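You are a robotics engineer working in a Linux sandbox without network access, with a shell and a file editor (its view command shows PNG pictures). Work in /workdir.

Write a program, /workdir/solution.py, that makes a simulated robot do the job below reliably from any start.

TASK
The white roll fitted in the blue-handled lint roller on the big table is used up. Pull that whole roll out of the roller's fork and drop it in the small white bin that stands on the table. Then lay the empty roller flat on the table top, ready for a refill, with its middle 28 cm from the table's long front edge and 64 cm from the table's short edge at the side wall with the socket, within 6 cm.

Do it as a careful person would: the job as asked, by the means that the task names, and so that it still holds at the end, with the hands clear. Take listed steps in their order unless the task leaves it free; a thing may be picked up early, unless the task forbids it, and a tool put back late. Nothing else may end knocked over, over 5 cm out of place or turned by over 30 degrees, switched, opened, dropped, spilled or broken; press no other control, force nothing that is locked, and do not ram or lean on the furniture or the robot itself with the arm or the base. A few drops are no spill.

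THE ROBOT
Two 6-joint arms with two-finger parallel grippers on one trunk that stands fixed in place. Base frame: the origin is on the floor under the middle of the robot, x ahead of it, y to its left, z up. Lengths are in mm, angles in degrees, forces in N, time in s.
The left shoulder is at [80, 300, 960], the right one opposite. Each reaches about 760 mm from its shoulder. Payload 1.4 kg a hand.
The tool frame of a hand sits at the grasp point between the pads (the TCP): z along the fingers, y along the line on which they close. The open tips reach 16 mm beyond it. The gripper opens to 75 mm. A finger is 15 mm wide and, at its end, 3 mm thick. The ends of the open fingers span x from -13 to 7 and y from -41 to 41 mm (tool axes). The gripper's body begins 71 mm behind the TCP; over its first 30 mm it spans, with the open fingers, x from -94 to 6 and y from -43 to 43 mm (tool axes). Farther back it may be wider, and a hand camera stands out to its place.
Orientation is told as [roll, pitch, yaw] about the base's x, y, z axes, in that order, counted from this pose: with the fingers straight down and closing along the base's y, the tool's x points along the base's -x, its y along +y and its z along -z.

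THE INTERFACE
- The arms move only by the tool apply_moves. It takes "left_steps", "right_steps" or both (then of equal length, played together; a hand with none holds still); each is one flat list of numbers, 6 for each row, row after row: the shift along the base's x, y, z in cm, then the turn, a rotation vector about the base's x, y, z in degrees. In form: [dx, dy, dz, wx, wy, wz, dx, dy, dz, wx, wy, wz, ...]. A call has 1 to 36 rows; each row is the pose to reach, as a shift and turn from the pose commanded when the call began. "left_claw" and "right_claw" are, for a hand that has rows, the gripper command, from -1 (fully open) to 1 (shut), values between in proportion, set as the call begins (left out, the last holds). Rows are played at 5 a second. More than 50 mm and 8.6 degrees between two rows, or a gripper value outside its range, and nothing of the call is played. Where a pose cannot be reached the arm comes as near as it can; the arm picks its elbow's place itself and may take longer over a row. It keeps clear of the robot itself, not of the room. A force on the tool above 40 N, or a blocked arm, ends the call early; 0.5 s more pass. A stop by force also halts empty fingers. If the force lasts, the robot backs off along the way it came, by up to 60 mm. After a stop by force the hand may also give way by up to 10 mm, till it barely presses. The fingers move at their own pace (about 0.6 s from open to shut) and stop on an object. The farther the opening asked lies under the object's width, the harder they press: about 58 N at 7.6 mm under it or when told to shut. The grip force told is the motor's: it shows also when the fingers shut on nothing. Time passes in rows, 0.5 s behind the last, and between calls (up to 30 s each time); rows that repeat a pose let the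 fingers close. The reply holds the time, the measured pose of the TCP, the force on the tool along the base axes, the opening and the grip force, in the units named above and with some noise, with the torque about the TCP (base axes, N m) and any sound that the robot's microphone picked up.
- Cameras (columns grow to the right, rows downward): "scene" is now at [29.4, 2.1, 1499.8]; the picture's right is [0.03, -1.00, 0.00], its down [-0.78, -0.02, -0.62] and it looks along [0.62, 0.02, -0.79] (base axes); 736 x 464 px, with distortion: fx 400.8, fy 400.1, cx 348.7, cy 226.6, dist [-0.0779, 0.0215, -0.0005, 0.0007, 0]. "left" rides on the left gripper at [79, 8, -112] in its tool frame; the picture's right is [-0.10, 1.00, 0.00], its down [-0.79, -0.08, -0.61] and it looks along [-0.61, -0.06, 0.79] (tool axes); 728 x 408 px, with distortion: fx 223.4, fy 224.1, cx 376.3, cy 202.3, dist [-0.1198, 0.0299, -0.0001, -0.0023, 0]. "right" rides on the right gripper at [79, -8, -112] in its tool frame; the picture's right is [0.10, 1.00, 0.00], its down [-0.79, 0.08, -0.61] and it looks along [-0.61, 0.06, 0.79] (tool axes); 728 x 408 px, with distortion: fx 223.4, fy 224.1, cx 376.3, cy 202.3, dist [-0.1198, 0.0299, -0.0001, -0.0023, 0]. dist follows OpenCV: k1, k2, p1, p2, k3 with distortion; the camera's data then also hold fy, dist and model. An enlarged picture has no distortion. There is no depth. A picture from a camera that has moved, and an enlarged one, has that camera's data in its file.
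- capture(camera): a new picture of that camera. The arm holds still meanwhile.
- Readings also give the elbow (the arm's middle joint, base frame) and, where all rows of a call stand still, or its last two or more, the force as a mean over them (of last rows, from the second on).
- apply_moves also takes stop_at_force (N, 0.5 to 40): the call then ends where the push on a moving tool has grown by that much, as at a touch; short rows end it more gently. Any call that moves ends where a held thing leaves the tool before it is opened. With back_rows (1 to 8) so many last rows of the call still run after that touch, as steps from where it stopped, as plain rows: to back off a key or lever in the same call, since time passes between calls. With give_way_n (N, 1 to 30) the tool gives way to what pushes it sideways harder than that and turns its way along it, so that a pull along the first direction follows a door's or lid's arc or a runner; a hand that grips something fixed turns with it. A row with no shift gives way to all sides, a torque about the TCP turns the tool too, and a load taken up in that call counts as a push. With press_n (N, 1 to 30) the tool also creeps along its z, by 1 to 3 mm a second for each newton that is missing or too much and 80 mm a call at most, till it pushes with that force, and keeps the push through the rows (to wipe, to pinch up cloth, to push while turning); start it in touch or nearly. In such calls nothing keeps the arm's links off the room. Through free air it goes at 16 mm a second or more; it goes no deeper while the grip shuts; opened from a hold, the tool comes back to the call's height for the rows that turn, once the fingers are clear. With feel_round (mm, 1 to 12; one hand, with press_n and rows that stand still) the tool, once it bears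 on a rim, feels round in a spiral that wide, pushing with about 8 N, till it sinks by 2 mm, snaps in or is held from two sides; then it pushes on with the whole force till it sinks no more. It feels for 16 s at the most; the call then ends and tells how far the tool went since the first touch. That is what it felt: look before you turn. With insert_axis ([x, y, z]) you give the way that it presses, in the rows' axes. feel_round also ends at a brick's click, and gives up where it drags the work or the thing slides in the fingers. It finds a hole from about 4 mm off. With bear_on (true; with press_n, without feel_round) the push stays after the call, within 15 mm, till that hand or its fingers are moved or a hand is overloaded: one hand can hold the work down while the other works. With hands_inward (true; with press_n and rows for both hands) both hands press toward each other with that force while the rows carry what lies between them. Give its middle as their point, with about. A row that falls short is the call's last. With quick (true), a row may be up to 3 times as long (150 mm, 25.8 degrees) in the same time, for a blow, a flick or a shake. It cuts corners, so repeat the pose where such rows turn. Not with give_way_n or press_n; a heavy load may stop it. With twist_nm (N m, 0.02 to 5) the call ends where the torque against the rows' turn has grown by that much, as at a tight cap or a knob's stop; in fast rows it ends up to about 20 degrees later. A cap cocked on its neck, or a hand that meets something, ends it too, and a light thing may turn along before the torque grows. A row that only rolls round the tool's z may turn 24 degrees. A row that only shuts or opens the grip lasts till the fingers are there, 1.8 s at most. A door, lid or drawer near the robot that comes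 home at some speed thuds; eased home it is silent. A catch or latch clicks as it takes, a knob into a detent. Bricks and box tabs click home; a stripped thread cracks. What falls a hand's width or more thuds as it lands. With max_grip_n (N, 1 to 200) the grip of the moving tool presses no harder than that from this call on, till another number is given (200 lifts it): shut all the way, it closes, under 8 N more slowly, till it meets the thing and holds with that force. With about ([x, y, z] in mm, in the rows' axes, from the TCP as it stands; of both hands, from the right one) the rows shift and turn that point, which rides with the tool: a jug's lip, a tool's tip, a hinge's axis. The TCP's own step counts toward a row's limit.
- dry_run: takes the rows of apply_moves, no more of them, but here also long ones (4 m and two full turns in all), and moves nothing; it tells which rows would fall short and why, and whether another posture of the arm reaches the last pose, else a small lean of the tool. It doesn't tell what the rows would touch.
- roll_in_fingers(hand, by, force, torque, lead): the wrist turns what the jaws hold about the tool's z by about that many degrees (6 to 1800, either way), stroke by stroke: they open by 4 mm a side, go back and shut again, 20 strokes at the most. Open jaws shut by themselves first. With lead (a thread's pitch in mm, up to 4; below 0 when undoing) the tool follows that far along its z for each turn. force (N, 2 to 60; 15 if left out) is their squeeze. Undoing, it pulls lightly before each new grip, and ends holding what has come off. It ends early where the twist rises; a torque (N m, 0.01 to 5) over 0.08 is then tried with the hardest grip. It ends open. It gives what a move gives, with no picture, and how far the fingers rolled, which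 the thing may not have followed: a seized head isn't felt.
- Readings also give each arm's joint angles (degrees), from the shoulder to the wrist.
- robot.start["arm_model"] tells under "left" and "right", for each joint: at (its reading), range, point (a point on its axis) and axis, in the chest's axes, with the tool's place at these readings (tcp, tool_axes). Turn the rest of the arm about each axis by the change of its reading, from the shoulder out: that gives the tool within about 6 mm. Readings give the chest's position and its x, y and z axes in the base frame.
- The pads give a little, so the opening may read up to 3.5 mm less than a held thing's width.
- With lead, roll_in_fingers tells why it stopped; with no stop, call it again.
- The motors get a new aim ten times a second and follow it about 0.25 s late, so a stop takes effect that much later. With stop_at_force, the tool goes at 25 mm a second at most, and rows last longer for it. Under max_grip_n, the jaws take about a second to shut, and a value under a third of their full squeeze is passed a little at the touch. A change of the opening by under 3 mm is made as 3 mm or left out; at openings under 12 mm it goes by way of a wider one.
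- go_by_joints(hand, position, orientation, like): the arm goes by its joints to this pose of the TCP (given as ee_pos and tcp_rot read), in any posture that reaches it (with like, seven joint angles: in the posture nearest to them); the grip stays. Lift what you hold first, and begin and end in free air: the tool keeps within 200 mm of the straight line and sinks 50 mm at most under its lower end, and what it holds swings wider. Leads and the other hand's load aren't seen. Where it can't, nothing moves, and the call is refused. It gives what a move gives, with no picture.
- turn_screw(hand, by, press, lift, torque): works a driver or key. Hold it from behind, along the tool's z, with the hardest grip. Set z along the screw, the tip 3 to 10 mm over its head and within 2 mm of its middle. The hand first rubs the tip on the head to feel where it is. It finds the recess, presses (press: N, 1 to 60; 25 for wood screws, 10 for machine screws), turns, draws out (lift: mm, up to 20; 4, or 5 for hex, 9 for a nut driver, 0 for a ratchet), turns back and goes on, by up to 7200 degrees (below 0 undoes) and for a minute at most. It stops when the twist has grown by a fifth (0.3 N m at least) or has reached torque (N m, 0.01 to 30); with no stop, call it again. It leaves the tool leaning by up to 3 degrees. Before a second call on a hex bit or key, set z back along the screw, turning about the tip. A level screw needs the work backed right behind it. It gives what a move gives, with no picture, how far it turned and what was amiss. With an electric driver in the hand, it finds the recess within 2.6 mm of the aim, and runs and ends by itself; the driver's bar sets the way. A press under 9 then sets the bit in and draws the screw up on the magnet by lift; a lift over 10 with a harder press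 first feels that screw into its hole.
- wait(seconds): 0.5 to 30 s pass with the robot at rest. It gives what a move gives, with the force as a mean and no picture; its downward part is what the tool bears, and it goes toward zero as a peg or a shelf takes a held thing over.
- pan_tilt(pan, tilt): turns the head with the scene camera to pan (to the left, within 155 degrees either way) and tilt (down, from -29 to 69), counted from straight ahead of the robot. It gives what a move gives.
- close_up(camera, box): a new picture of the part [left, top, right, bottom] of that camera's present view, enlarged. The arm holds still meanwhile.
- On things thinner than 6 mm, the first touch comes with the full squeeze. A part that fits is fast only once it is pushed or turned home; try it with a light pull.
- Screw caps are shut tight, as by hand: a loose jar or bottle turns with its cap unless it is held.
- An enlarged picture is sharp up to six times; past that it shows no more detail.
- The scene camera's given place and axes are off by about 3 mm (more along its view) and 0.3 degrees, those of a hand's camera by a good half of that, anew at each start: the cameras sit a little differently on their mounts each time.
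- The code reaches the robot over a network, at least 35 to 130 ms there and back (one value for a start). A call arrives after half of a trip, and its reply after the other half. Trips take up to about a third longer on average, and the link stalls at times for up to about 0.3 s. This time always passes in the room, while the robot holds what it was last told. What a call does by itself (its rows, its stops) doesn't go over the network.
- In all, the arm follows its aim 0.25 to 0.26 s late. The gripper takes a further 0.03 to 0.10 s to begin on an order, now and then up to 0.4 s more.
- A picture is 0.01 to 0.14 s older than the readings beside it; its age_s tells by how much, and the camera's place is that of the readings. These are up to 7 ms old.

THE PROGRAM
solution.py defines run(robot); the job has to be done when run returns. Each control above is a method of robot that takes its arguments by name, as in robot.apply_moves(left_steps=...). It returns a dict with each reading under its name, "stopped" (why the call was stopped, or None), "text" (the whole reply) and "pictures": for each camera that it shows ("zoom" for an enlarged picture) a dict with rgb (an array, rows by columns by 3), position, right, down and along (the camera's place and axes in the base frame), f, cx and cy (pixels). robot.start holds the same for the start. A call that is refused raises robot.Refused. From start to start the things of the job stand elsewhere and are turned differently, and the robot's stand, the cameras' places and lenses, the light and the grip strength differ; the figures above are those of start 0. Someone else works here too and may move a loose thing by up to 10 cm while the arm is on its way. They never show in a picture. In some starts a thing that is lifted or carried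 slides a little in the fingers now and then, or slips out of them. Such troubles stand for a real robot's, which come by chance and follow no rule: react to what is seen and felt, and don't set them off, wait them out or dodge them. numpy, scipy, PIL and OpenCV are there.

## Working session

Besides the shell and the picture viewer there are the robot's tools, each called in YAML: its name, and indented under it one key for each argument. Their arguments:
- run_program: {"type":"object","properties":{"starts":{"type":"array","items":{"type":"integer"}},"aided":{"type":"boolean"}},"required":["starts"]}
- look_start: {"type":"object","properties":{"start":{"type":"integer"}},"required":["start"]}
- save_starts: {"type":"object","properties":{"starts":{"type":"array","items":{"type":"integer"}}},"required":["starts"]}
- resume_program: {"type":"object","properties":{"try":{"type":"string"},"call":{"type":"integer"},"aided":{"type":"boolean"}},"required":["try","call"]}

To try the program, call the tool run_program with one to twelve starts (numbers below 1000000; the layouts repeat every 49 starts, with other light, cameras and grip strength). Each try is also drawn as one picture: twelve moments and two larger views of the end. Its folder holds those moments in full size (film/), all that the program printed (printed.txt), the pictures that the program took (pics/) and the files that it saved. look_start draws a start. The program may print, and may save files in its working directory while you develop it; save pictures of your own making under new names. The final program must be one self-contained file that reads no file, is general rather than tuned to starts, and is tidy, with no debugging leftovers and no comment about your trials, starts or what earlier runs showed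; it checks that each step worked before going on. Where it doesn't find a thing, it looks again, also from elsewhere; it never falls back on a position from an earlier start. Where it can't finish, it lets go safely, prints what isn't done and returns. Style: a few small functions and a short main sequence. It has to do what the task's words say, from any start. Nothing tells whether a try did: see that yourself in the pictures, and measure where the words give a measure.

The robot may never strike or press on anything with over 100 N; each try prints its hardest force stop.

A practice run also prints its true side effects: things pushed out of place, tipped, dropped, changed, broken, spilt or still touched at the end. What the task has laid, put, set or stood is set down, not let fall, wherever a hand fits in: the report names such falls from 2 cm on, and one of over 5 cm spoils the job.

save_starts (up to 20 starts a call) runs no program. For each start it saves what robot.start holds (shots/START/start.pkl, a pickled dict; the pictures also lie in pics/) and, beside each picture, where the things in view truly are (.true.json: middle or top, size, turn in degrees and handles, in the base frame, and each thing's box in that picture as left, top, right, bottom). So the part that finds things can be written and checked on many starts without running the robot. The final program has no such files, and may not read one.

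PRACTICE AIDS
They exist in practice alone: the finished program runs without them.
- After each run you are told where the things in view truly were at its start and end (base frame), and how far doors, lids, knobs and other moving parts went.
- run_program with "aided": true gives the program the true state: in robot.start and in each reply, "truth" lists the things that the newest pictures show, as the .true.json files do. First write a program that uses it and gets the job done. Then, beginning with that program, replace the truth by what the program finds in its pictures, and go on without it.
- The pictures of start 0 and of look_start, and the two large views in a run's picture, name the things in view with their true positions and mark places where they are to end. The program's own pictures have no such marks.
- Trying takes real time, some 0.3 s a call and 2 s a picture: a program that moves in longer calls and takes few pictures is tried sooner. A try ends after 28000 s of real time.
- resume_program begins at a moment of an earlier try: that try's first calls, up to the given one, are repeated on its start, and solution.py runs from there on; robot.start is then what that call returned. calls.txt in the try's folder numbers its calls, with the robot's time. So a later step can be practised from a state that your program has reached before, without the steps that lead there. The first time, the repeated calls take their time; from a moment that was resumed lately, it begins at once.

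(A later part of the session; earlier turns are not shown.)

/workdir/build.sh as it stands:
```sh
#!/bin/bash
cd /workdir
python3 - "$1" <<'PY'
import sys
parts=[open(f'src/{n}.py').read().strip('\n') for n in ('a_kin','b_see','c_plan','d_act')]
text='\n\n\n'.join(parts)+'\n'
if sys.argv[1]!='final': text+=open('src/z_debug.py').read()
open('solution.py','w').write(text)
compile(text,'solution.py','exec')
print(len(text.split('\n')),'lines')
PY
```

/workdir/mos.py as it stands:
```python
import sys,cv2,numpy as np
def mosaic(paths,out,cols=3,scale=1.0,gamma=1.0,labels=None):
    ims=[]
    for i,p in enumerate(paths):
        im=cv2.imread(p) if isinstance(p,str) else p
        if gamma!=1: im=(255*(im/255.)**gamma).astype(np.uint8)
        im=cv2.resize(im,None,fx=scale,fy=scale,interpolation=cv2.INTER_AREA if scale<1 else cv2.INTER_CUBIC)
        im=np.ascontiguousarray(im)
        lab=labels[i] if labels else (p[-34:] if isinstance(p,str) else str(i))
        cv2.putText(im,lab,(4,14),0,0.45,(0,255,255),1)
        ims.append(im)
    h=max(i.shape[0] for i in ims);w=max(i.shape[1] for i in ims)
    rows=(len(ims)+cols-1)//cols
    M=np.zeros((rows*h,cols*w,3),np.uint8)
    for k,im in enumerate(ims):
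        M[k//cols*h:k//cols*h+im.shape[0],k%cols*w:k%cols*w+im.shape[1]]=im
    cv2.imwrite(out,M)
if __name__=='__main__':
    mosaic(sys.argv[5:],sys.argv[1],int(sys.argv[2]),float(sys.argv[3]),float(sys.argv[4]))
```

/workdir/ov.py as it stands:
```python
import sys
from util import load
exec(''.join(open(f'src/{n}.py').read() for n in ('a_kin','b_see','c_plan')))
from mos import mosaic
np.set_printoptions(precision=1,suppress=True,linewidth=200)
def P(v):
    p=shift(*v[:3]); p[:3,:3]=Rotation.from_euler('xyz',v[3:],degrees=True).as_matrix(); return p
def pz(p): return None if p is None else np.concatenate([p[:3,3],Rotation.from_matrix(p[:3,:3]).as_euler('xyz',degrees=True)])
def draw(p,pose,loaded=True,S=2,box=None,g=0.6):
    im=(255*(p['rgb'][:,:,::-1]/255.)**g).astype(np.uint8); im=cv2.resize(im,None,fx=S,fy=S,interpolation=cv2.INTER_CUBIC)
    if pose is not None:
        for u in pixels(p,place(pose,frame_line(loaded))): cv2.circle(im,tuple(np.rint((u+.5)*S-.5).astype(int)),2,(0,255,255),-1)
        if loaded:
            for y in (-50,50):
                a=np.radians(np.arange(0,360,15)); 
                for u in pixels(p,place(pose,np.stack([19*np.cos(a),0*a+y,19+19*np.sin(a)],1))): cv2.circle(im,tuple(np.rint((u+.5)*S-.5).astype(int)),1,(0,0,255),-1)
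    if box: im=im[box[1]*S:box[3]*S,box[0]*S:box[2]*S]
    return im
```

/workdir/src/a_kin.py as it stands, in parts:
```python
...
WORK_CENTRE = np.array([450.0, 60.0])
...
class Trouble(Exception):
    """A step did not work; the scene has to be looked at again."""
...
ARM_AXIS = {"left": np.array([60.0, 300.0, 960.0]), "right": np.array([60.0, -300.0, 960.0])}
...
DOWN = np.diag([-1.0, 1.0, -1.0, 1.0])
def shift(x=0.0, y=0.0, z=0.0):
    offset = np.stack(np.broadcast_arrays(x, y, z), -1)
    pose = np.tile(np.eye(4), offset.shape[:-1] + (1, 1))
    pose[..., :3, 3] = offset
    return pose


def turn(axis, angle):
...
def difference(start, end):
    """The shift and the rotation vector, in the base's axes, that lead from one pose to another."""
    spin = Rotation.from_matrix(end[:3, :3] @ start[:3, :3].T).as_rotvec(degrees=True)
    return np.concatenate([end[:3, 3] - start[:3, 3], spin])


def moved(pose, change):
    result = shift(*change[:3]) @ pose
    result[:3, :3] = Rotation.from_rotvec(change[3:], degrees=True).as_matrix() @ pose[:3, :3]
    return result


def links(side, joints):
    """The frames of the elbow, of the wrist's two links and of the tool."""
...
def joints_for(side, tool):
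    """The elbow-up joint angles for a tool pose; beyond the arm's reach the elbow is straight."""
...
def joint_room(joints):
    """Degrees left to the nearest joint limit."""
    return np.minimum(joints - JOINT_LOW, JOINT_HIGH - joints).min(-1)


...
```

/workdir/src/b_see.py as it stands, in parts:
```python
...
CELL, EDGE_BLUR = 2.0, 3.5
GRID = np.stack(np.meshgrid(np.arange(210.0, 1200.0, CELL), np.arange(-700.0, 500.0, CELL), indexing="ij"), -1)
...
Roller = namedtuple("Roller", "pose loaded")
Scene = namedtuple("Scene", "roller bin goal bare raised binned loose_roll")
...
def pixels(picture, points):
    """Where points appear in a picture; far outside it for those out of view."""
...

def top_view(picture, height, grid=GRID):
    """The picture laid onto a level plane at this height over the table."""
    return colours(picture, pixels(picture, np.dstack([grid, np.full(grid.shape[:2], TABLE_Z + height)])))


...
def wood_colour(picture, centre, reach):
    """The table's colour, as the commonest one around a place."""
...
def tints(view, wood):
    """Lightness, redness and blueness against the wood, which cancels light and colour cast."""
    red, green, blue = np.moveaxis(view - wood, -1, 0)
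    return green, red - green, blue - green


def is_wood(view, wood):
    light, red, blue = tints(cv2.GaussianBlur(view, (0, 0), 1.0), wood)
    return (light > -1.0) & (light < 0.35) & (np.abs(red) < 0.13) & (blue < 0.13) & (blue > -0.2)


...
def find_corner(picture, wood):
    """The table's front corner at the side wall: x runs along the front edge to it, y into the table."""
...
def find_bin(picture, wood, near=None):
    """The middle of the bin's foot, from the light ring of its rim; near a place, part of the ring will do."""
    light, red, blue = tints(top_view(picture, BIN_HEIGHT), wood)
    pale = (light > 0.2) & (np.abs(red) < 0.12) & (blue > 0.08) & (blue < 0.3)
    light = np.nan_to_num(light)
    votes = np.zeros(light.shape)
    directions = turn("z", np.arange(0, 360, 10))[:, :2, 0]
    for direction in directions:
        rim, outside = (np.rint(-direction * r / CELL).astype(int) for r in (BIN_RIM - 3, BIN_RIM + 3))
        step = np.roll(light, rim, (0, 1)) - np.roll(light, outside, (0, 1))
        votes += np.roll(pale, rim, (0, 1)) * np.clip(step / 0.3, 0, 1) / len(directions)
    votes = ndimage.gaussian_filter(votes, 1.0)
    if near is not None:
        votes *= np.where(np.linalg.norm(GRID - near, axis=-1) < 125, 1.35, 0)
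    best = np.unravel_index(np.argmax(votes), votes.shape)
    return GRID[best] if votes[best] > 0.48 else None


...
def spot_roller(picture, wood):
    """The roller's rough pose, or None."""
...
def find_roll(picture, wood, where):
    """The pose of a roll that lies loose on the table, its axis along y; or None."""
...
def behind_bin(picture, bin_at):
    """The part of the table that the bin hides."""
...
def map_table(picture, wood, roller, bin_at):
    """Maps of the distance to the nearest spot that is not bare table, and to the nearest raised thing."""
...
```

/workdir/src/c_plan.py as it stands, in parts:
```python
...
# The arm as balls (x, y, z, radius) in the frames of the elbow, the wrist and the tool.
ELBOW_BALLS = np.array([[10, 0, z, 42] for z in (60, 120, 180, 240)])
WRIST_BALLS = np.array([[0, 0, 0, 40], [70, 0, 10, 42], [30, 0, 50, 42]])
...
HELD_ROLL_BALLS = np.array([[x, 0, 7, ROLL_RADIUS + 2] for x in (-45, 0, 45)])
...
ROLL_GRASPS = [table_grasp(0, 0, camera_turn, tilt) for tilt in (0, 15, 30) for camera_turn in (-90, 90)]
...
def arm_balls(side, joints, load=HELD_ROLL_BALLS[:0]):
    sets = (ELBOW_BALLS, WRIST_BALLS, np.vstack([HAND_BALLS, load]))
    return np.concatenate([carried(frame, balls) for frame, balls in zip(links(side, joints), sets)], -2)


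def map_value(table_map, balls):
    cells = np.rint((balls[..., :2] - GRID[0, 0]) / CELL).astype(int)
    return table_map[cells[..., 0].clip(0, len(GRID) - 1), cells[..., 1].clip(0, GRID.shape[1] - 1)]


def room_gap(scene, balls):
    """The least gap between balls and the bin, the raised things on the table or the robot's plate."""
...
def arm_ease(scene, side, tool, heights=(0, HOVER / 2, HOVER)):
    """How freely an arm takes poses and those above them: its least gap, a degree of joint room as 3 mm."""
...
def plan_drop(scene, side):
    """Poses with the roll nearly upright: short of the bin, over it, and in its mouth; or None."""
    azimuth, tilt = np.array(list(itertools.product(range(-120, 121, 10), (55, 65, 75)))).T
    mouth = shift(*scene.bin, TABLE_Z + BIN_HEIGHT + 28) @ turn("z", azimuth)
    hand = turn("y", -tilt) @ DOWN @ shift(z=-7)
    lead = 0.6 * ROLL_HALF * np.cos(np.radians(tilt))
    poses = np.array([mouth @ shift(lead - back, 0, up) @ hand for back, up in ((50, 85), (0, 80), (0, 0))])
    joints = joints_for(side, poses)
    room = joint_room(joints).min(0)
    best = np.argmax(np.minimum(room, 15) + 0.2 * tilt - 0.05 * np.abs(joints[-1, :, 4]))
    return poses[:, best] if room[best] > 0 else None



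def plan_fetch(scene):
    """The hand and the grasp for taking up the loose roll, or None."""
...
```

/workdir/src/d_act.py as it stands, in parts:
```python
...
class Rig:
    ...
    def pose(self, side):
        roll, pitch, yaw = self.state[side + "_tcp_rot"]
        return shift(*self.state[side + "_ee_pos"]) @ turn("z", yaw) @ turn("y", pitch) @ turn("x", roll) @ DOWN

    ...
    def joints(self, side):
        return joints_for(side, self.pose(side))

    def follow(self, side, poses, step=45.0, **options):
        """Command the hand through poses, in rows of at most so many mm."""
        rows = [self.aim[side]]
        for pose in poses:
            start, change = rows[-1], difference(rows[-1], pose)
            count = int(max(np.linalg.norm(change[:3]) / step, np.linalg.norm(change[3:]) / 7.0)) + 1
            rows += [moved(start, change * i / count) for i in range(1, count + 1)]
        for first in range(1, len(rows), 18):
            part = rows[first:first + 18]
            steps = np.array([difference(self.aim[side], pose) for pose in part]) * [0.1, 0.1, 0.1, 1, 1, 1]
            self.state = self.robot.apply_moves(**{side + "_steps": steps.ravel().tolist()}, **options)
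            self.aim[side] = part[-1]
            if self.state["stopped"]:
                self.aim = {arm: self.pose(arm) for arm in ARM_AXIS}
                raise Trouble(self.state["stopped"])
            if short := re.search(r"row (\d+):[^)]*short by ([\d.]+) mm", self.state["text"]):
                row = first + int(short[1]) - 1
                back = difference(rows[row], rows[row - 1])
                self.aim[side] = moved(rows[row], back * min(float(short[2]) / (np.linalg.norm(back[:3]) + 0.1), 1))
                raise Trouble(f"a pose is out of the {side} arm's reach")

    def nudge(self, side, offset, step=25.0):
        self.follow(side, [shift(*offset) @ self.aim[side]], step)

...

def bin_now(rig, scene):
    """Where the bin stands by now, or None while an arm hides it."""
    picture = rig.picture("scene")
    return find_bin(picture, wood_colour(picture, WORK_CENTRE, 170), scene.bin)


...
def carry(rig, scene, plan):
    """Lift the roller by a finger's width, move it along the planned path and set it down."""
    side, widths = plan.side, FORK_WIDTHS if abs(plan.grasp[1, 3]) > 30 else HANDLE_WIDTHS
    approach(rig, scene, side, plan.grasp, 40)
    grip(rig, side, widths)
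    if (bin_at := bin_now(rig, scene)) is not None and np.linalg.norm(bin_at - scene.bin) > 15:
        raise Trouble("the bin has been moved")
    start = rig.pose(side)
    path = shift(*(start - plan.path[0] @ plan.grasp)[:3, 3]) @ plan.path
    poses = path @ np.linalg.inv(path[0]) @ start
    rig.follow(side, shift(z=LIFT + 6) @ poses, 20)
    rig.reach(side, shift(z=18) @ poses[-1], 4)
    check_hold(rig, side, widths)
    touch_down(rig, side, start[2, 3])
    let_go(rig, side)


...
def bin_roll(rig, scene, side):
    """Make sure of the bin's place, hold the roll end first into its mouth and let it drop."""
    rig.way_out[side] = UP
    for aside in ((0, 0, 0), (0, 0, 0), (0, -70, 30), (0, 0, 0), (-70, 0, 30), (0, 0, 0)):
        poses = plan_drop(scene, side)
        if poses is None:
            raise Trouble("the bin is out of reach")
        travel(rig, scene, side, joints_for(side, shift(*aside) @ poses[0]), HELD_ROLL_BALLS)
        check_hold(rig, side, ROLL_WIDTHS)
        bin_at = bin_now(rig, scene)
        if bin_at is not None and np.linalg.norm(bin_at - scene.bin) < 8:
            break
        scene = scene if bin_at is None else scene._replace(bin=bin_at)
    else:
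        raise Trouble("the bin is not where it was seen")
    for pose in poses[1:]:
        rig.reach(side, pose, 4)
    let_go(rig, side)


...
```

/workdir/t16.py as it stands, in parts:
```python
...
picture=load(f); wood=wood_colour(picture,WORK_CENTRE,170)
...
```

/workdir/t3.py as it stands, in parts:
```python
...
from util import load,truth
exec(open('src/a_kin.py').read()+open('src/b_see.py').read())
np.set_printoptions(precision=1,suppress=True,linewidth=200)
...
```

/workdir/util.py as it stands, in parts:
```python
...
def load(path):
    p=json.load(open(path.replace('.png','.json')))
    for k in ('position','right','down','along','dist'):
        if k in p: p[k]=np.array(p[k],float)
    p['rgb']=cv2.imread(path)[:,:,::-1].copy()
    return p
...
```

View /tmp/m.png

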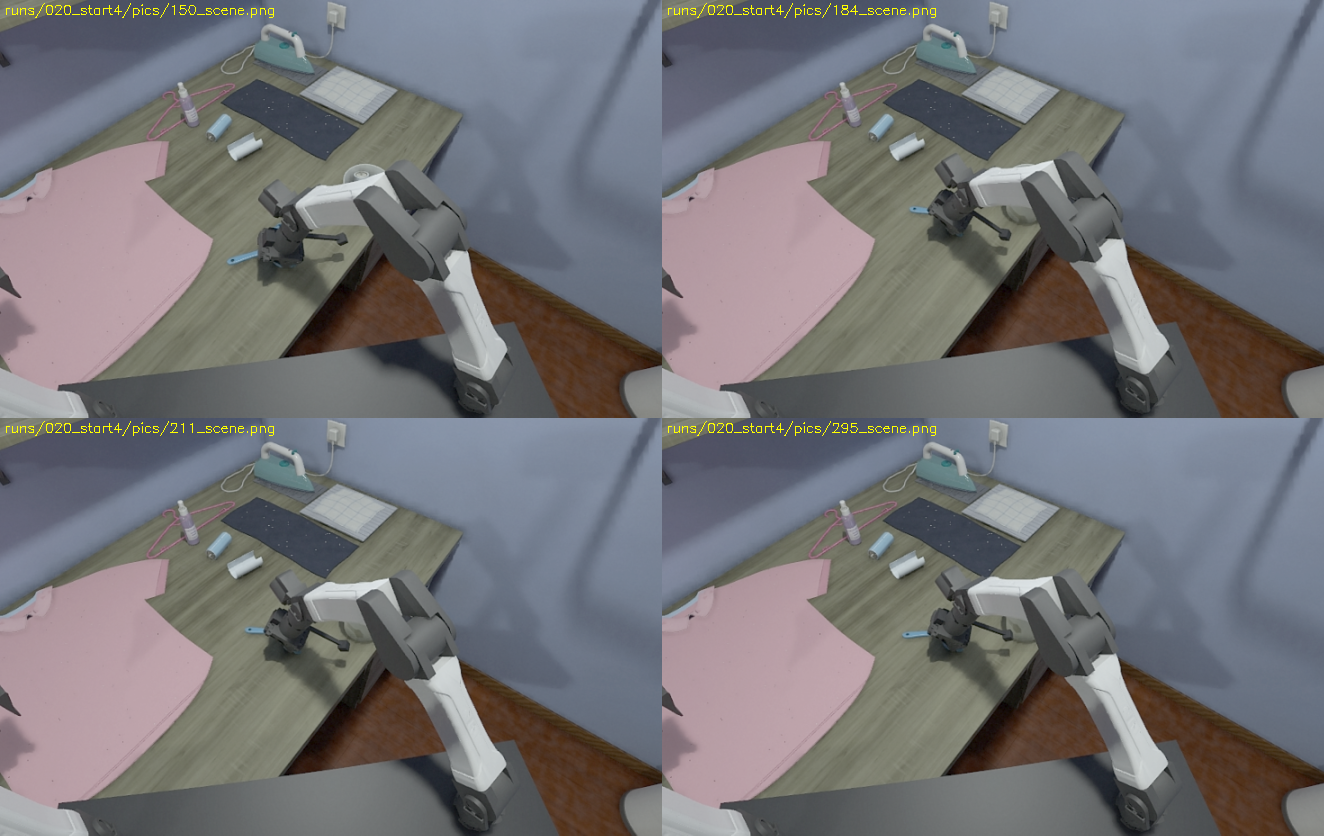

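```bash
cd /workdir && cat util.py && python3 - <<'E'
import re
p='src/b_see.py'; s=open(p).read()
s=s.replace('''    light = np.nan_to_num(light)
    votes = np.zeros(light.shape)
''','''    votes = np.zeros(light.shape)
''')
s=s.replace('''        step = np.roll(light, rim, (0, 1)) - np.roll(light, outside, (0, 1))
''','''        step = np.nan_to_num(np.roll(light, rim, (0, 1)) - np.roll(light, outside, (0, 1)))
''')
s=s.replace('''def top_view(picture, height, grid=GRID):''','''def blanked(picture, balls):
    """The picture without what these balls (x, y, z, radius) cover."""
    rgb = picture["rgb"].astype(np.float32)
    for ball, uv in zip(balls, pixels(picture, balls[:, :3])):
        radius = picture["f"] * (ball[3] + 6) / max((ball[:3] - picture["position"]) @ picture["along"], 100)
        cv2.circle(rgb, (int(uv[0]), int(uv[1])), int(radius), (np.nan,) * 3, -1)
    return {**picture, "rgb": rgb}


def top_view(picture, height, grid=GRID):''')
open(p,'w').write(s)
E
grep -n 'capture.*scene' -B2 runs/020_start4/log.txt | grep -E ' [lr] [0-9]+ ' | cut -c1-150; ls runs/020_start4/ runs/020_start4/pics | head -12; cat runs/020_start4/pics/150_scene.json
```

```text
import json,cv2,numpy as np,glob,pickle
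def load(path):
    p=json.load(open(path.replace('.png','.json')))
    for k in ('position','right','down','along','dist'):
        if k in p: p[k]=np.array(p[k],float)
    p['rgb']=cv2.imread(path)[:,:,::-1].copy()
    return p
def proj(p,P):
    d=np.asarray(P,float)-p['position']
    z=d@p['along']; x,y=d@p['right']/z,d@p['down']/z
    k=p.get('dist',np.zeros(5)); r=x*x+y*y
    s=1+k[0]*r+k[1]*r*r+k[4]*r**3
    xd=x*s+2*k[2]*x*y+k[3]*(r+2*x*x); yd=y*s+k[2]*(r+2*y*y)+2*k[3]*x*y
    return np.stack([p['cx']+p['f']*xd,p['cy']+p.get('fy',p['f'])*yd],-1)
def rect(p,o,ex,ey,xr,yr,s):
    xs=np.arange(xr[0],xr[1],1/s); ys=np.arange(yr[1],yr[0],-1/s)
    X,Y=np.meshgrid(xs,ys)
    uv=proj(p,np.array(o)+X[...,None]*np.array(ex)+Y[...,None]*np.array(ey)).astype(np.float32)
    return cv2.remap(p['rgb'],uv[...,0],uv[...,1],cv2.INTER_LINEAR)
def grid(im,xr,yr,s,step=10):
    im=np.ascontiguousarray(im)
    for x in range(int(np.ceil(xr[0]/step))*step,xr[1],step):
        c=int((x-xr[0])*s); ov=im.copy(); cv2.line(ov,(c,0),(c,im.shape[0]),(255,255,0),1); im=cv2.addWeighted(ov,.3,im,.7,0); cv2.putText(im,str(x),(c+1,12),0,.35,(255,255,0))
    for y in range(int(np.ceil(yr[0]/step))*step,yr[1],step):
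        r=int((yr[1]-y)*s); ov=im.copy(); cv2.line(ov,(0,r),(im.shape[1],r),(255,255,0),1); im=cv2.addWeighted(ov,.3,im,.7,0); cv2.putText(im,str(y),(1,r-1),0,.35,(255,255,0))
    return im
def truth(s):
    th={}
    for c in ['left','right','scene']:
        for t in json.load(open(f'/workdir/shots/{s}/pics/000_{c}.true.json'))['things']: th[t['name']]=t
    return th
44-  #26 32.1 l 5 [0. 0. 0. 0. 0. 0.] -> [550.3  62.  782.3] [ -3.3 -31.4  14.9] F [0.3 0.5 2.9] gap 17.8  
156-  #97 123.7 r 18 [  10.8 -146.5  162.2   -2.2  -61.1   -8.5] -> [ 474.3 -193.4 1014.9] [  9.8 -60.6   5.8] F [3.7 1.7 0.9] gap 38.1  
157-  #98 126.1 r 9 [ 17.6 -28.7 -24.8  -1.5 -13.1  -4.6] -> [ 489.8 -223.8  993.1] [  0.7 -74.2   9.4] F [-1.6  0.2  1.7] gap 38.1  
209-  #126 161.3 r 5 [0. 0. 0. 0. 0. 0.] -> [393.4  12.8 783.9] [ -2.9 -28.5  92.4] F [-2.  -1.4  0. ] gap 7.8  
264-  #157 201.3 r 5 [0. 0. 0. 0. 0. 0.] -> [488.5 -11.2 785.3] [ -2.7 -33.2  59.1] F [-5.2 -3.   0.8] gap 8.1  
313-  #182 233.8 r 5 [0. 0. 0. 0. 0. 0.] -> [488.9 -10.3 785.5] [ -4.5 -30.5  66.8] F [-1.6 -0.5  0.9] gap 7.8  
362-  #207 266.6 r 5 [0. 0. 0. 0. 0. 0.] -> [490.4 -11.4 784.8] [ -3.7 -30.3  71.3] F [-4.  -2.3  0.2] gap 7.4  
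416-  #237 303.3 r 5 [0. 0. 0. 0. 0. 0.] -> [494.  -13.5 784.6] [ -4.1 -33.2  75.4] F [1.3 1.  2.6] gap 7.8  
466-  #263 336.9 r 5 [0. 0. 0. 0. 0. 0.] -> [494.4 -12.8 785.1] [ -4.4 -31.   78.3] F [-1.5 -0.8  0.4] gap 7.4  
522-  #295 376.9 l 5 [0. 0. 0. 0. 0. 0.] -> [561.3  91.9 781.5] [  3.7 -36.7 -95.7] F [2.2 0.4 2.9] gap 17.0  
runs/020_start4/:
calls.txt
film
film.png
log.txt
pics
printed.txt
solution.py

runs/020_start4/pics:
000_left.json
000_left.png
{"position": [27.4, -10.3, 1498.2], "right": [-0.139, -0.9903, 0.0], "down": [-0.7902, 0.1109, -0.6028], "along": [0.5969, -0.0838, -0.7979], "f": 364.5, "cx": 348.7, "cy": 226.6, "fy": 363.9, "dist": [-0.0779, 0.0215, -0.0005, 0.0007, 0], "model": "radial", "age_s": 0.039}
```

```bash
cd /workdir && cat > t17.py <<'E'
exec(open('ov.py').read())
def tp(pos,rot): return shift(*pos)@turn('z',rot[2])@turn('y',rot[1])@turn('x',rot[0])@DOWN
def whole(side,j):
    upper=np.linspace(np.append(ARM_AXIS[side],45),np.append(links(side,j)[0][:3,3],50),5)
    return np.vstack([upper,arm_balls(side,j,HELD_ROLL_BALLS)])
ims=[]
for n,side,pos,rot in [(32,'left',[550.3,62,782.3],[-3.3,-31.4,14.9]),(119,'right',[489.8,-223.8,993.1],[0.7,-74.2,9.4]),(150,'right',[393.4,12.8,783.9],[-2.9,-28.5,92.4]),(184,'right',[488.5,-11.2,785.3],[-2.7,-33.2,59.1]),(237,'right',[490.4,-11.4,784.8],[-3.7,-30.3,71.3]),(295,'right',[494.4,-12.8,785.1],[-4.4,-31,78.3])]:
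    p=load(f'runs/020_start4/pics/{n:03d}_scene.png'); w=wood_colour(p,WORK_CENTRE,170)
    b=blanked(p,whole(side,joints_for(side,tp(pos,rot))))
    print(n,find_bin(p,w,np.array([542,-216.])),find_bin(b,w,np.array([542,-216.])))
    ims.append(np.nan_to_num(b['rgb'])[:,:,::-1].astype(np.uint8))
mosaic(ims,'/tmp/m.png',3,0.7,0.6)
E
python3 t17.py
```

```text
32 [ 542. -216.] [ 542. -216.]
119 [ 542. -216.] [ 542. -216.]
150 [ 544. -216.] [ 544. -216.]
184 [ 538. -136.] None
237 [ 562. -130.] None
295 [ 568. -134.] None
```

View /tmp/m.png

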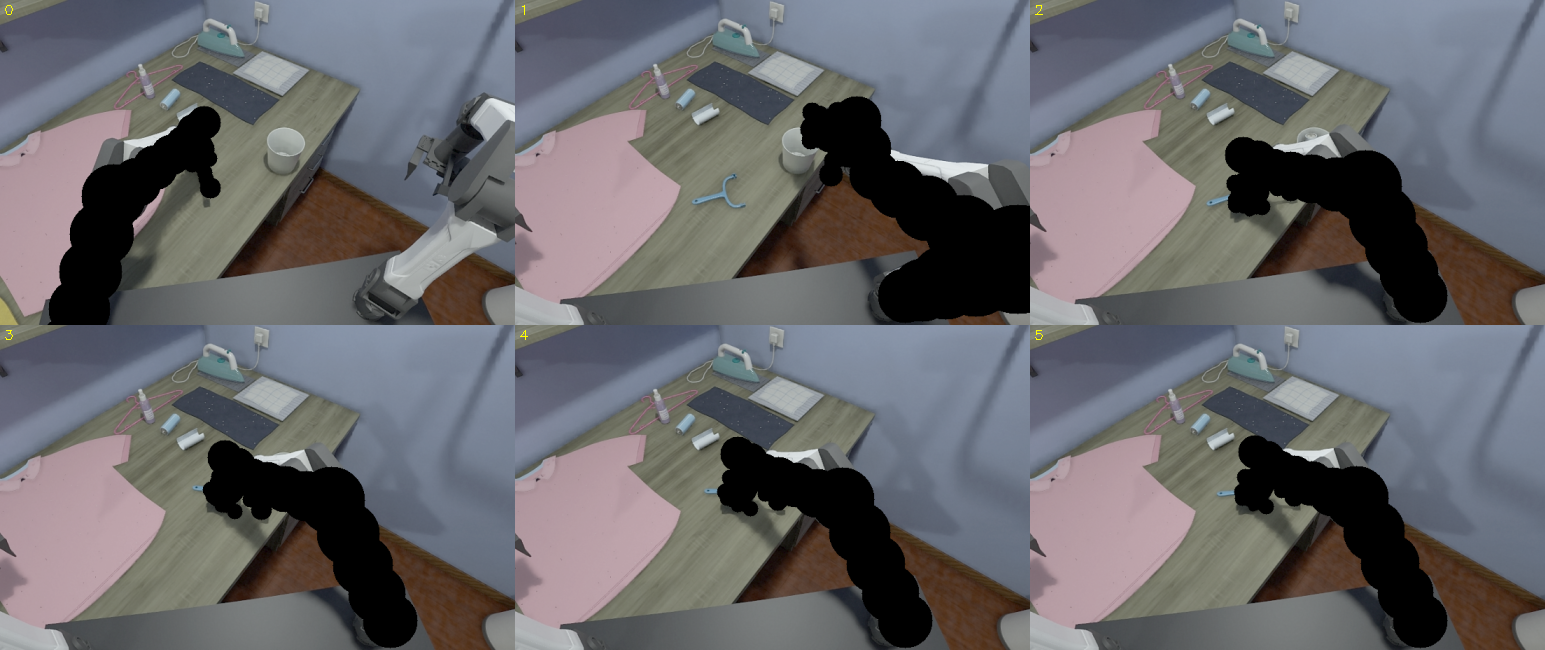

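```bash
cd /workdir && python3 - <<'E'
p='src/c_plan.py'; s=open(p).read()
s=s.replace('''ELBOW_BALLS = np.array([[10, 0, z, 42] for z in (60, 120, 180, 240)])''','''ELBOW_BALLS = np.array([[0.2 * (z - 250), 0, z, 46] for z in (0, 60, 120, 180, 240)])''')
s=s.replace('''

def map_value(''','''

def whole_arm(side, joints):
    upper = np.linspace([*ARM_AXIS[side], 46], [*links(side, joints)[0][:3, 3], 52], 5)
    return np.vstack([upper, arm_balls(side, joints, HELD_ROLL_BALLS)])


def map_value(''',1)
s=s.replace('''> 0 else None



def plan_fetch''','''> 0 else None


def plan_fetch''')
open(p,'w').write(s)
p='src/d_act.py'; s=open(p).read()
s=s.replace('''def bin_now(rig, scene):
    """Where the bin stands by now, or None while an arm hides it."""
    picture = rig.picture("scene")
    return find_bin(picture, wood_colour(picture, WORK_CENTRE, 170), scene.bin)
''','''def bin_now(rig, scene, side):
    """Where the bin stands by now, or None while the arm at work hides it."""
    picture = blanked(rig.picture("scene"), whole_arm(side, rig.joints(side)))
    return find_bin(picture, wood_colour(picture, WORK_CENTRE, 170), scene.bin)
''')
s=s.replace('bin_now(rig, scene))','bin_now(rig, scene, side))').replace('bin_at = bin_now(rig, scene)','bin_at = bin_now(rig, scene, side)')
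old=s[s.index("        for first in range(1, len(rows), 18):"):s.index("    def nudge(")]
new='''        while len(rows) > 1:
            part = rows[1:19]
            steps = np.array([difference(self.aim[side], pose) for pose in part]) * [0.1, 0.1, 0.1, 1, 1, 1]
            self.state = self.robot.apply_moves(**{side + "_steps": steps.ravel().tolist()}, **options)
            if self.state["stopped"]:
                self.aim = {arm: self.pose(arm) for arm in ARM_AXIS}
                raise Trouble(self.state["stopped"])
            played, short = self.rows_played(len(part))
            back = difference(rows[played], rows[played - 1])
            self.aim[side] = moved(rows[played], back * min(short / (np.linalg.norm(back[:3]) + 0.1), 1))
            if short > 3:
                raise Trouble(f"a pose is out of the {side} arm's reach")
            rows = rows[played:]

    def rows_played(self, asked):
        """The last row that the move played, and by how much it fell short."""
        short = re.search(r"row (\\d+):[^)]*short by ([\\d.]+) mm", self.state["text"])
        return (int(short[1]), float(short[2])) if short else (asked, 0.0)

'''
s=s.replace(old,new)
open(p,'w').write(s)
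E
sed -i 's/whole(side,joints_for/whole_arm(side,joints_for/' t17.py; python3 t17.py; grep -h 'short by' runs/01[6-9]*/log.txt runs/020*/log.txt | sed 's/.*out of reach/out of reach/' | cut -c1-250 | sort | uniq -c | sort -rn | head -20
```

```text
32 [ 542. -216.] [ 542. -216.]
119 [ 542. -216.] [ 542. -216.]
150 [ 544. -216.] None
184 [ 538. -136.] None
237 [ 562. -130.] None
295 [ 568. -134.] None
      3 out of reach, approached as far as the arm can: row 1 (row 1: the arm would meet the robot's body; short by 7.0 mm and 2.0 degrees)"]
      2 out of reach, approached as far as the arm can: row 1 (row 1: the arm would meet the robot's body; short by 7.0 mm and 1.0 degrees)"]
      2 out of reach, approached as far as the arm can: row 1 (row 1: the arm would meet the robot's body; short by 17.0 mm and 3.0 degrees)"]
      1 out of reach, approached as far as the arm can: row 9 (row 9: the arm would meet the robot's body; short by 9.0 mm and 1.0 degrees)"]
      1 out of reach, approached as far as the arm can: row 8 (row 8: the arm is stretched; short by 10.0 mm and 1.0 degrees)']
      1 out of reach, approached as far as the arm can: row 7 (row 7: the arm would meet the robot's body; short by 8.0 mm and 2.0 degrees)"]
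      1 out of reach, approached as far as the arm can: row 7 (row 7: the arm would meet the robot's body; short by 8.0 mm and 1.0 degrees)"]
      1 out of reach, approached as far as the arm can: row 7 (row 7: the arm would meet the robot's body; short by 23.0 mm and 3.0 degrees)"]
      1 out of reach, approached as far as the arm can: row 7 (row 7: the arm would meet the robot's body; short by 12.0 mm and 2.0 degrees)"]
      1 out of reach, approached as far as the arm can: row 7 (row 7: the arm would meet the robot's body; short by 11.0 mm and 2.0 degrees)"]
      1 out of reach, approached as far as the arm can: row 6 (row 6: the arm would meet the robot's body; short by 19.0 mm and 3.0 degrees)"]
      1 out of reach, approached as far as the arm can: row 5 (row 5: the arm would meet the robot's body; short by 27.0 mm and 4.0 degrees)"]
      1 out of reach, approached as far as the arm can: row 5 (row 5: the arm would meet the robot's body; short by 20.0 mm and 2.0 degrees)"]
      1 out of reach, approached as far as the arm can: row 4 (row 4: the arm would meet the other arm; short by 8.0 mm and 0.0 degrees)']
      1 out of reach, approached as far as the arm can: row 4 (row 4: joint 4 at its end (1 is at the shoulder); short by 21.0 mm and 0.0 degrees)']
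      1 out of reach, approached as far as the arm can: row 3 (row 3: the arm would meet the robot's body; short by 19.0 mm and 2.0 degrees)"]
      1 out of reach, approached as far as the arm can: row 3 (row 3: the arm would meet the other arm; short by 18.0 mm and 3.0 degrees)']
      1 out of reach, approached as far as the arm can: row 3 (row 3: the arm is stretched; short by 12.0 mm and 2.0 degrees)']
      1 out of reach, approached as far as the arm can: row 2 (row 2: the arm would meet the robot's body; short by 5.0 mm and 0.0 degrees)"]
      1 out of reach, approached as far as the arm can: row 2 (row 2: the arm would meet the robot's body; short by 45.0 mm and 6.0 degrees)"]
```

View /tmp/m.png

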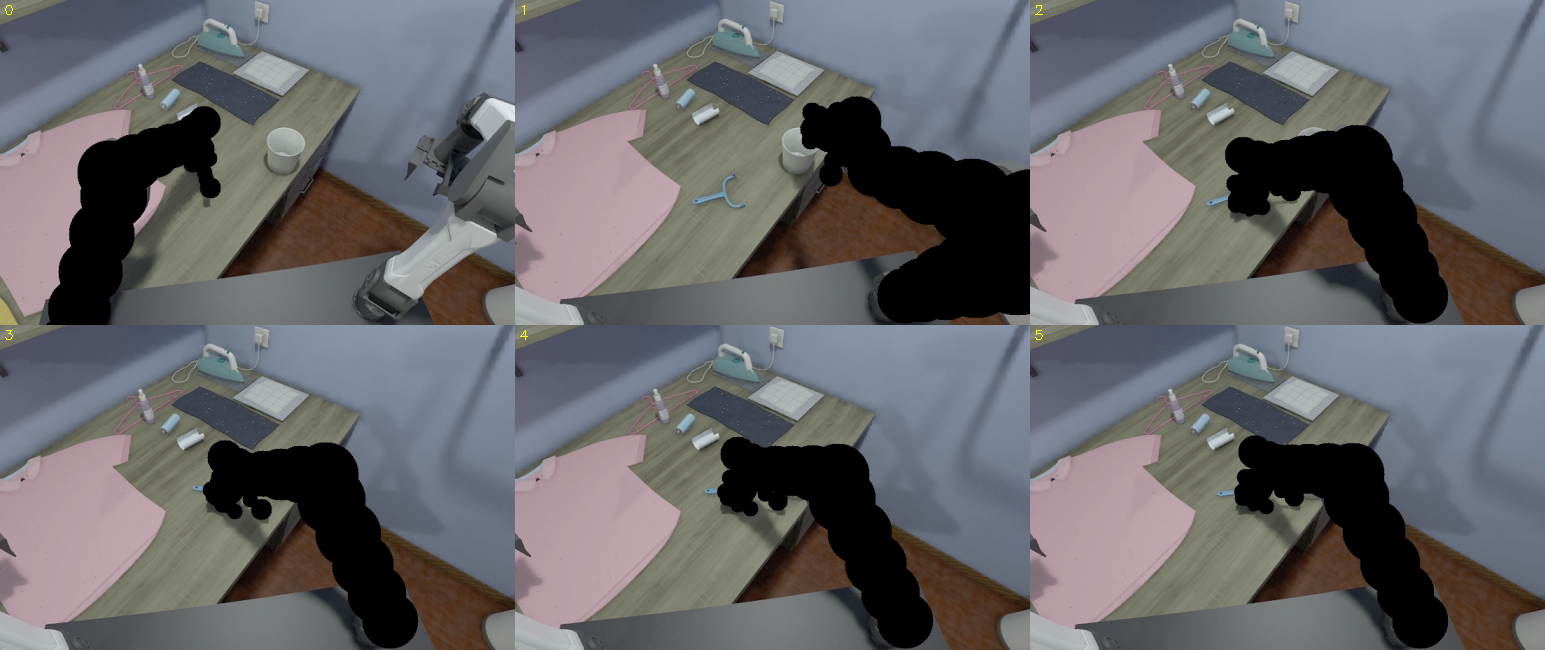

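```bash
cd /workdir && sed -i 's/r"row (\\d+):\[^)\]\*short by/r"row (\\d+):.*?short by/' src/d_act.py && grep -n 'short by' src/d_act.py; grep -n 'look Scene\|plan_fetch\|find_roll' runs/018_start37/log.txt | cut -c1-220; cat t16.py; cat > t18.py <<'E'
exec(open('ov.py').read())
p=load('runs/018_start37/pics/144_scene.png'); w=wood_colour(p,WORK_CENTRE,170)
p0=load('runs/018_start37/pics/005_scene.png'); w0=wood_colour(p0,WORK_CENTRE,170)
b=find_bin(p,w); r0=Roller(spot_roller(p0,w0),True); r=Roller(spot_roller(p,w),False)
bare0,raised0=map_table(p0,w0,r0,b)
loose=find_roll(p,w,(raised0>15)&~behind_bin(p,b)); print(pz(loose),pz(r.pose))
sc=Scene(r,b,np.array([559,-7.]),map_table(p,w,r,b)[0],raised0,False,loose)
for side in ARM_AXIS:
    print(side,plan_drop(sc,side) is not None)
    for g in ROLL_GRASPS:
        j=joints_for(side,loose@g); print('  ',pz(g)[3:],j,joint_room(j),room_gap(sc,arm_balls(side,j)),arm_ease(sc,side,loose@g))
E
python3 t18.py
```

```text
54:        short = re.search(r"row (\d+):.*?short by ([\d.]+) mm", self.state["text"])
14:<< look Scene(rol [546.   63.9  -9.1] loaded True mid [618.1  52.4] bin [ 548. -246.] goal [559.2  -0.3] binned False loose None) 1.7s
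50:<< look Scene(rol [545.9  64.   -9.1] loaded True mid [618.   52.4] bin [ 548. -246.] goal [559.2  -0.3] binned False loose None) 1.6s
108:<< look Scene(rol [472.2  73.9  69. ] loaded True mid [498.4 142.1] bin [ 548. -246.] goal [559.2  -0.3] binned False loose None) 1.7s
204:<< find_roll [578. -26. 760.   0.   0. 130.] 0.8s
205:<< look Scene(rol [555.9  32.   71.3] loaded False mid [579.2 101.1] bin [ 548. -246.] goal [559.2  -0.3] binned False loose [578. -26. 760.   0.   0. 130.]) 2.5s
222:<< plan_fetch None 0.0s
279:<< find_roll [580. -26. 760.   0.   0. 130.] 0.8s
280:<< look Scene(rol [482.9   9.4  22.9] loaded False mid [550.2  37.8] bin [ 548. -246.] goal [559.2  -0.3] binned False loose [580. -26. 760.   0.   0. 130.]) 2.3s
297:<< plan_fetch None 0.0s
361:<< find_roll [590. -38. 760.   0.   0. 130.] 0.8s
362:<< look Scene(rol [485.9  -7.6  19.9] loaded False mid [554.6  17.3] bin [ 548. -246.] goal [559.2  -0.3] binned False loose [590. -38. 760.   0.   0. 130.]) 2.3s
379:<< plan_fetch None 0.0s
exec(open('ov.py').read())
import glob
f='runs/018_start29/pics/005_scene.png'
picture=load(f); wood=wood_colour(picture,WORK_CENTRE,170)
view = top_view(picture, 0)
labels, _ = ndimage.label(ndimage.binary_opening(is_wood(view, wood), iterations=2))
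areas = np.bincount(labels.ravel())
top = (areas[labels] * CELL**2 > 4000) & (labels > 0)
a=np.nan_to_num(np.exp(view)).clip(0,255).astype(np.uint8)[:,:,::-1]
b=a.copy(); b[top]=(0,200,0)
mosaic([a[::-1,::-1].copy(),b[::-1,::-1].copy()],'v/a.png',2,1,0.8)
[578. -26. 760.   0.   0. 130.] [553.   31.4 760.    0.    0.   70. ]
left True
   [180.   0.  90.] [-28.4  84.7  13.7  81.6  -0.   68.4] -8.26 151.6441069073591 -24.78
   [-180.    0.  -90.] [ -36.2   84.5   13.7   81.8   -0.  -103.8] -8.26 102.40872811249363 -24.78
   [180.  15.  90.] [-32.6  83.8  13.7  77.8  14.3  72. ] -8.26 134.44797850375355 -24.78
   [-180.   15.  -90.] [ -31.8   84.    13.7   87.1  -14.2 -108.8] -8.26 112.05093818688619 -24.78
   [180.  30.  90.] [-37.   84.3  13.7  74.6  29.2  75.1] -8.26 97.85666666523198 -24.78
   [-180.   30.  -90.] [ -27.6   84.9   13.7   93.8  -27.5 -115.5] -8.26 99.96147883602785 -38.688617954329246
right True
   [180.   0.  90.] [28.7 84.7 13.7 81.5 -0.  11.3] -8.26 81.11559050056393 -24.78
   [-180.    0.  -90.] [  26.9   83.9   13.7   82.4   -0.  -166.9] -48.901971479548536 70.75866221943201 -146.7059144386456
   [180.  15.  90.] [27.8 83.6 13.7 68.   3.1 11.8] -8.26 72.66473976911506 -24.78
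   [-180.   15.  -90.] [  28.    84.1   13.7   96.8   -3.1 -168.4] -50.37081342982228 65.88591279557156 -151.11244028946683
   [180.  30.  90.] [26.7 63.3 56.7 30.7  6.6 11.6] 34.67718364674457 70.52480642619899 66.19147309286568
   [-180.   30.  -90.] [  28.9   85.8   13.7  110.    -5.5 -170.3] -52.33742881761427 70.6333161797165 -157.0122864528428
```

```bash
cd /workdir && cat > t16.py <<'E'
exec(open('ov.py').read())
f=sys.argv[1]
picture=load(f); wood=wood_colour(picture,WORK_CENTRE,170)
view = top_view(picture, 0)
labels, _ = ndimage.label(ndimage.binary_opening(is_wood(view, wood), iterations=2))
areas = np.bincount(labels.ravel())
top = (areas[labels] * CELL**2 > 4000) & (labels > 0)
seen = ndimage.binary_erosion(~np.isnan(view[..., 0]), iterations=6)
border = GRID[top & ~ndimage.binary_erosion(top) & seen]
reach = turn("z", np.arange(360))[:, :2, 0] @ border.T
outmost = np.percentile(reach, 98, axis=1)
on_edge = np.abs(reach - outmost[:, None] + 3) < 8
length = on_edge.sum(1)
sc=np.roll(length, 90) * length * (np.roll(outmost, 90) < 0)
angle = np.argmax(sc); print(len(border),angle,length[angle],length[angle-90],outmost[angle],outmost[angle-90], length[315],length[225],outmost[315],outmost[225])
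side, front = border[on_edge[angle]], border[on_edge[angle - 90]]
beyond = side + 30 * turn("z", angle)[:2, 0]
light, _, blue = tints(top_view(picture, 0, beyond[None]), wood)
print(np.nanpercentile(light,[10,50,90])*10,np.nanpercentile(blue,[10,50,90])*10,np.isnan(light).mean())
print(pz(find_corner(picture,wood)))
E
python3 t16.py runs/018_start29/pics/005_scene.png; grep -h 'find_corner' runs/02*/log.txt
```

```text
3000 316 275 289 938.5988616944354 -148.91060880132645 248 287 929.1383104791233 -159.8061325481598
[-4.1 -2.8 -1.9] [4.  4.1 4.2] 0.0
[ 772.2 -546.9  760.     0.     0.   -44.7]
<< find_corner [ 741.5 -581.8  760.     0.     0.   -44.6] 0.1s
<< find_corner [ 772.1 -546.8  760.     0.     0.   -44.7] 0.1s
<< find_corner [ 818.9 -654.1  760.     0.     0.   -44.6] 0.1s
<< find_corner [ 909.9 -685.9  760.     0.     0.   -44.9] 0.1s
```

```bash
cd /workdir && ./build.sh dev && cat > lg.sh <<'E'
#!/bin/bash
# brief log of a run: lg.sh NNN START [width]
f=/workdir/runs/$1_start$2/log.txt
grep -E "^(<<|!!|>> (carry|pull|bin|fetch|withdraw))|heard|stopped|short|Trace|Error" $f | grep -vE "let_go|spot_roller|holds_roll|find_corner|<< (approach|carry|pull_roll|bin_roll)|plan_drop|find_bin|sight_roller \[|touch_down|roll_in_bin" | sed -E 's/ [0-9.]*s$//; s/^(  #[0-9]+ [0-9.]+ [lr]).* gap/\1 gap/' | cut -c1-${3:-150}
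E
```

```text
1015 lines
```

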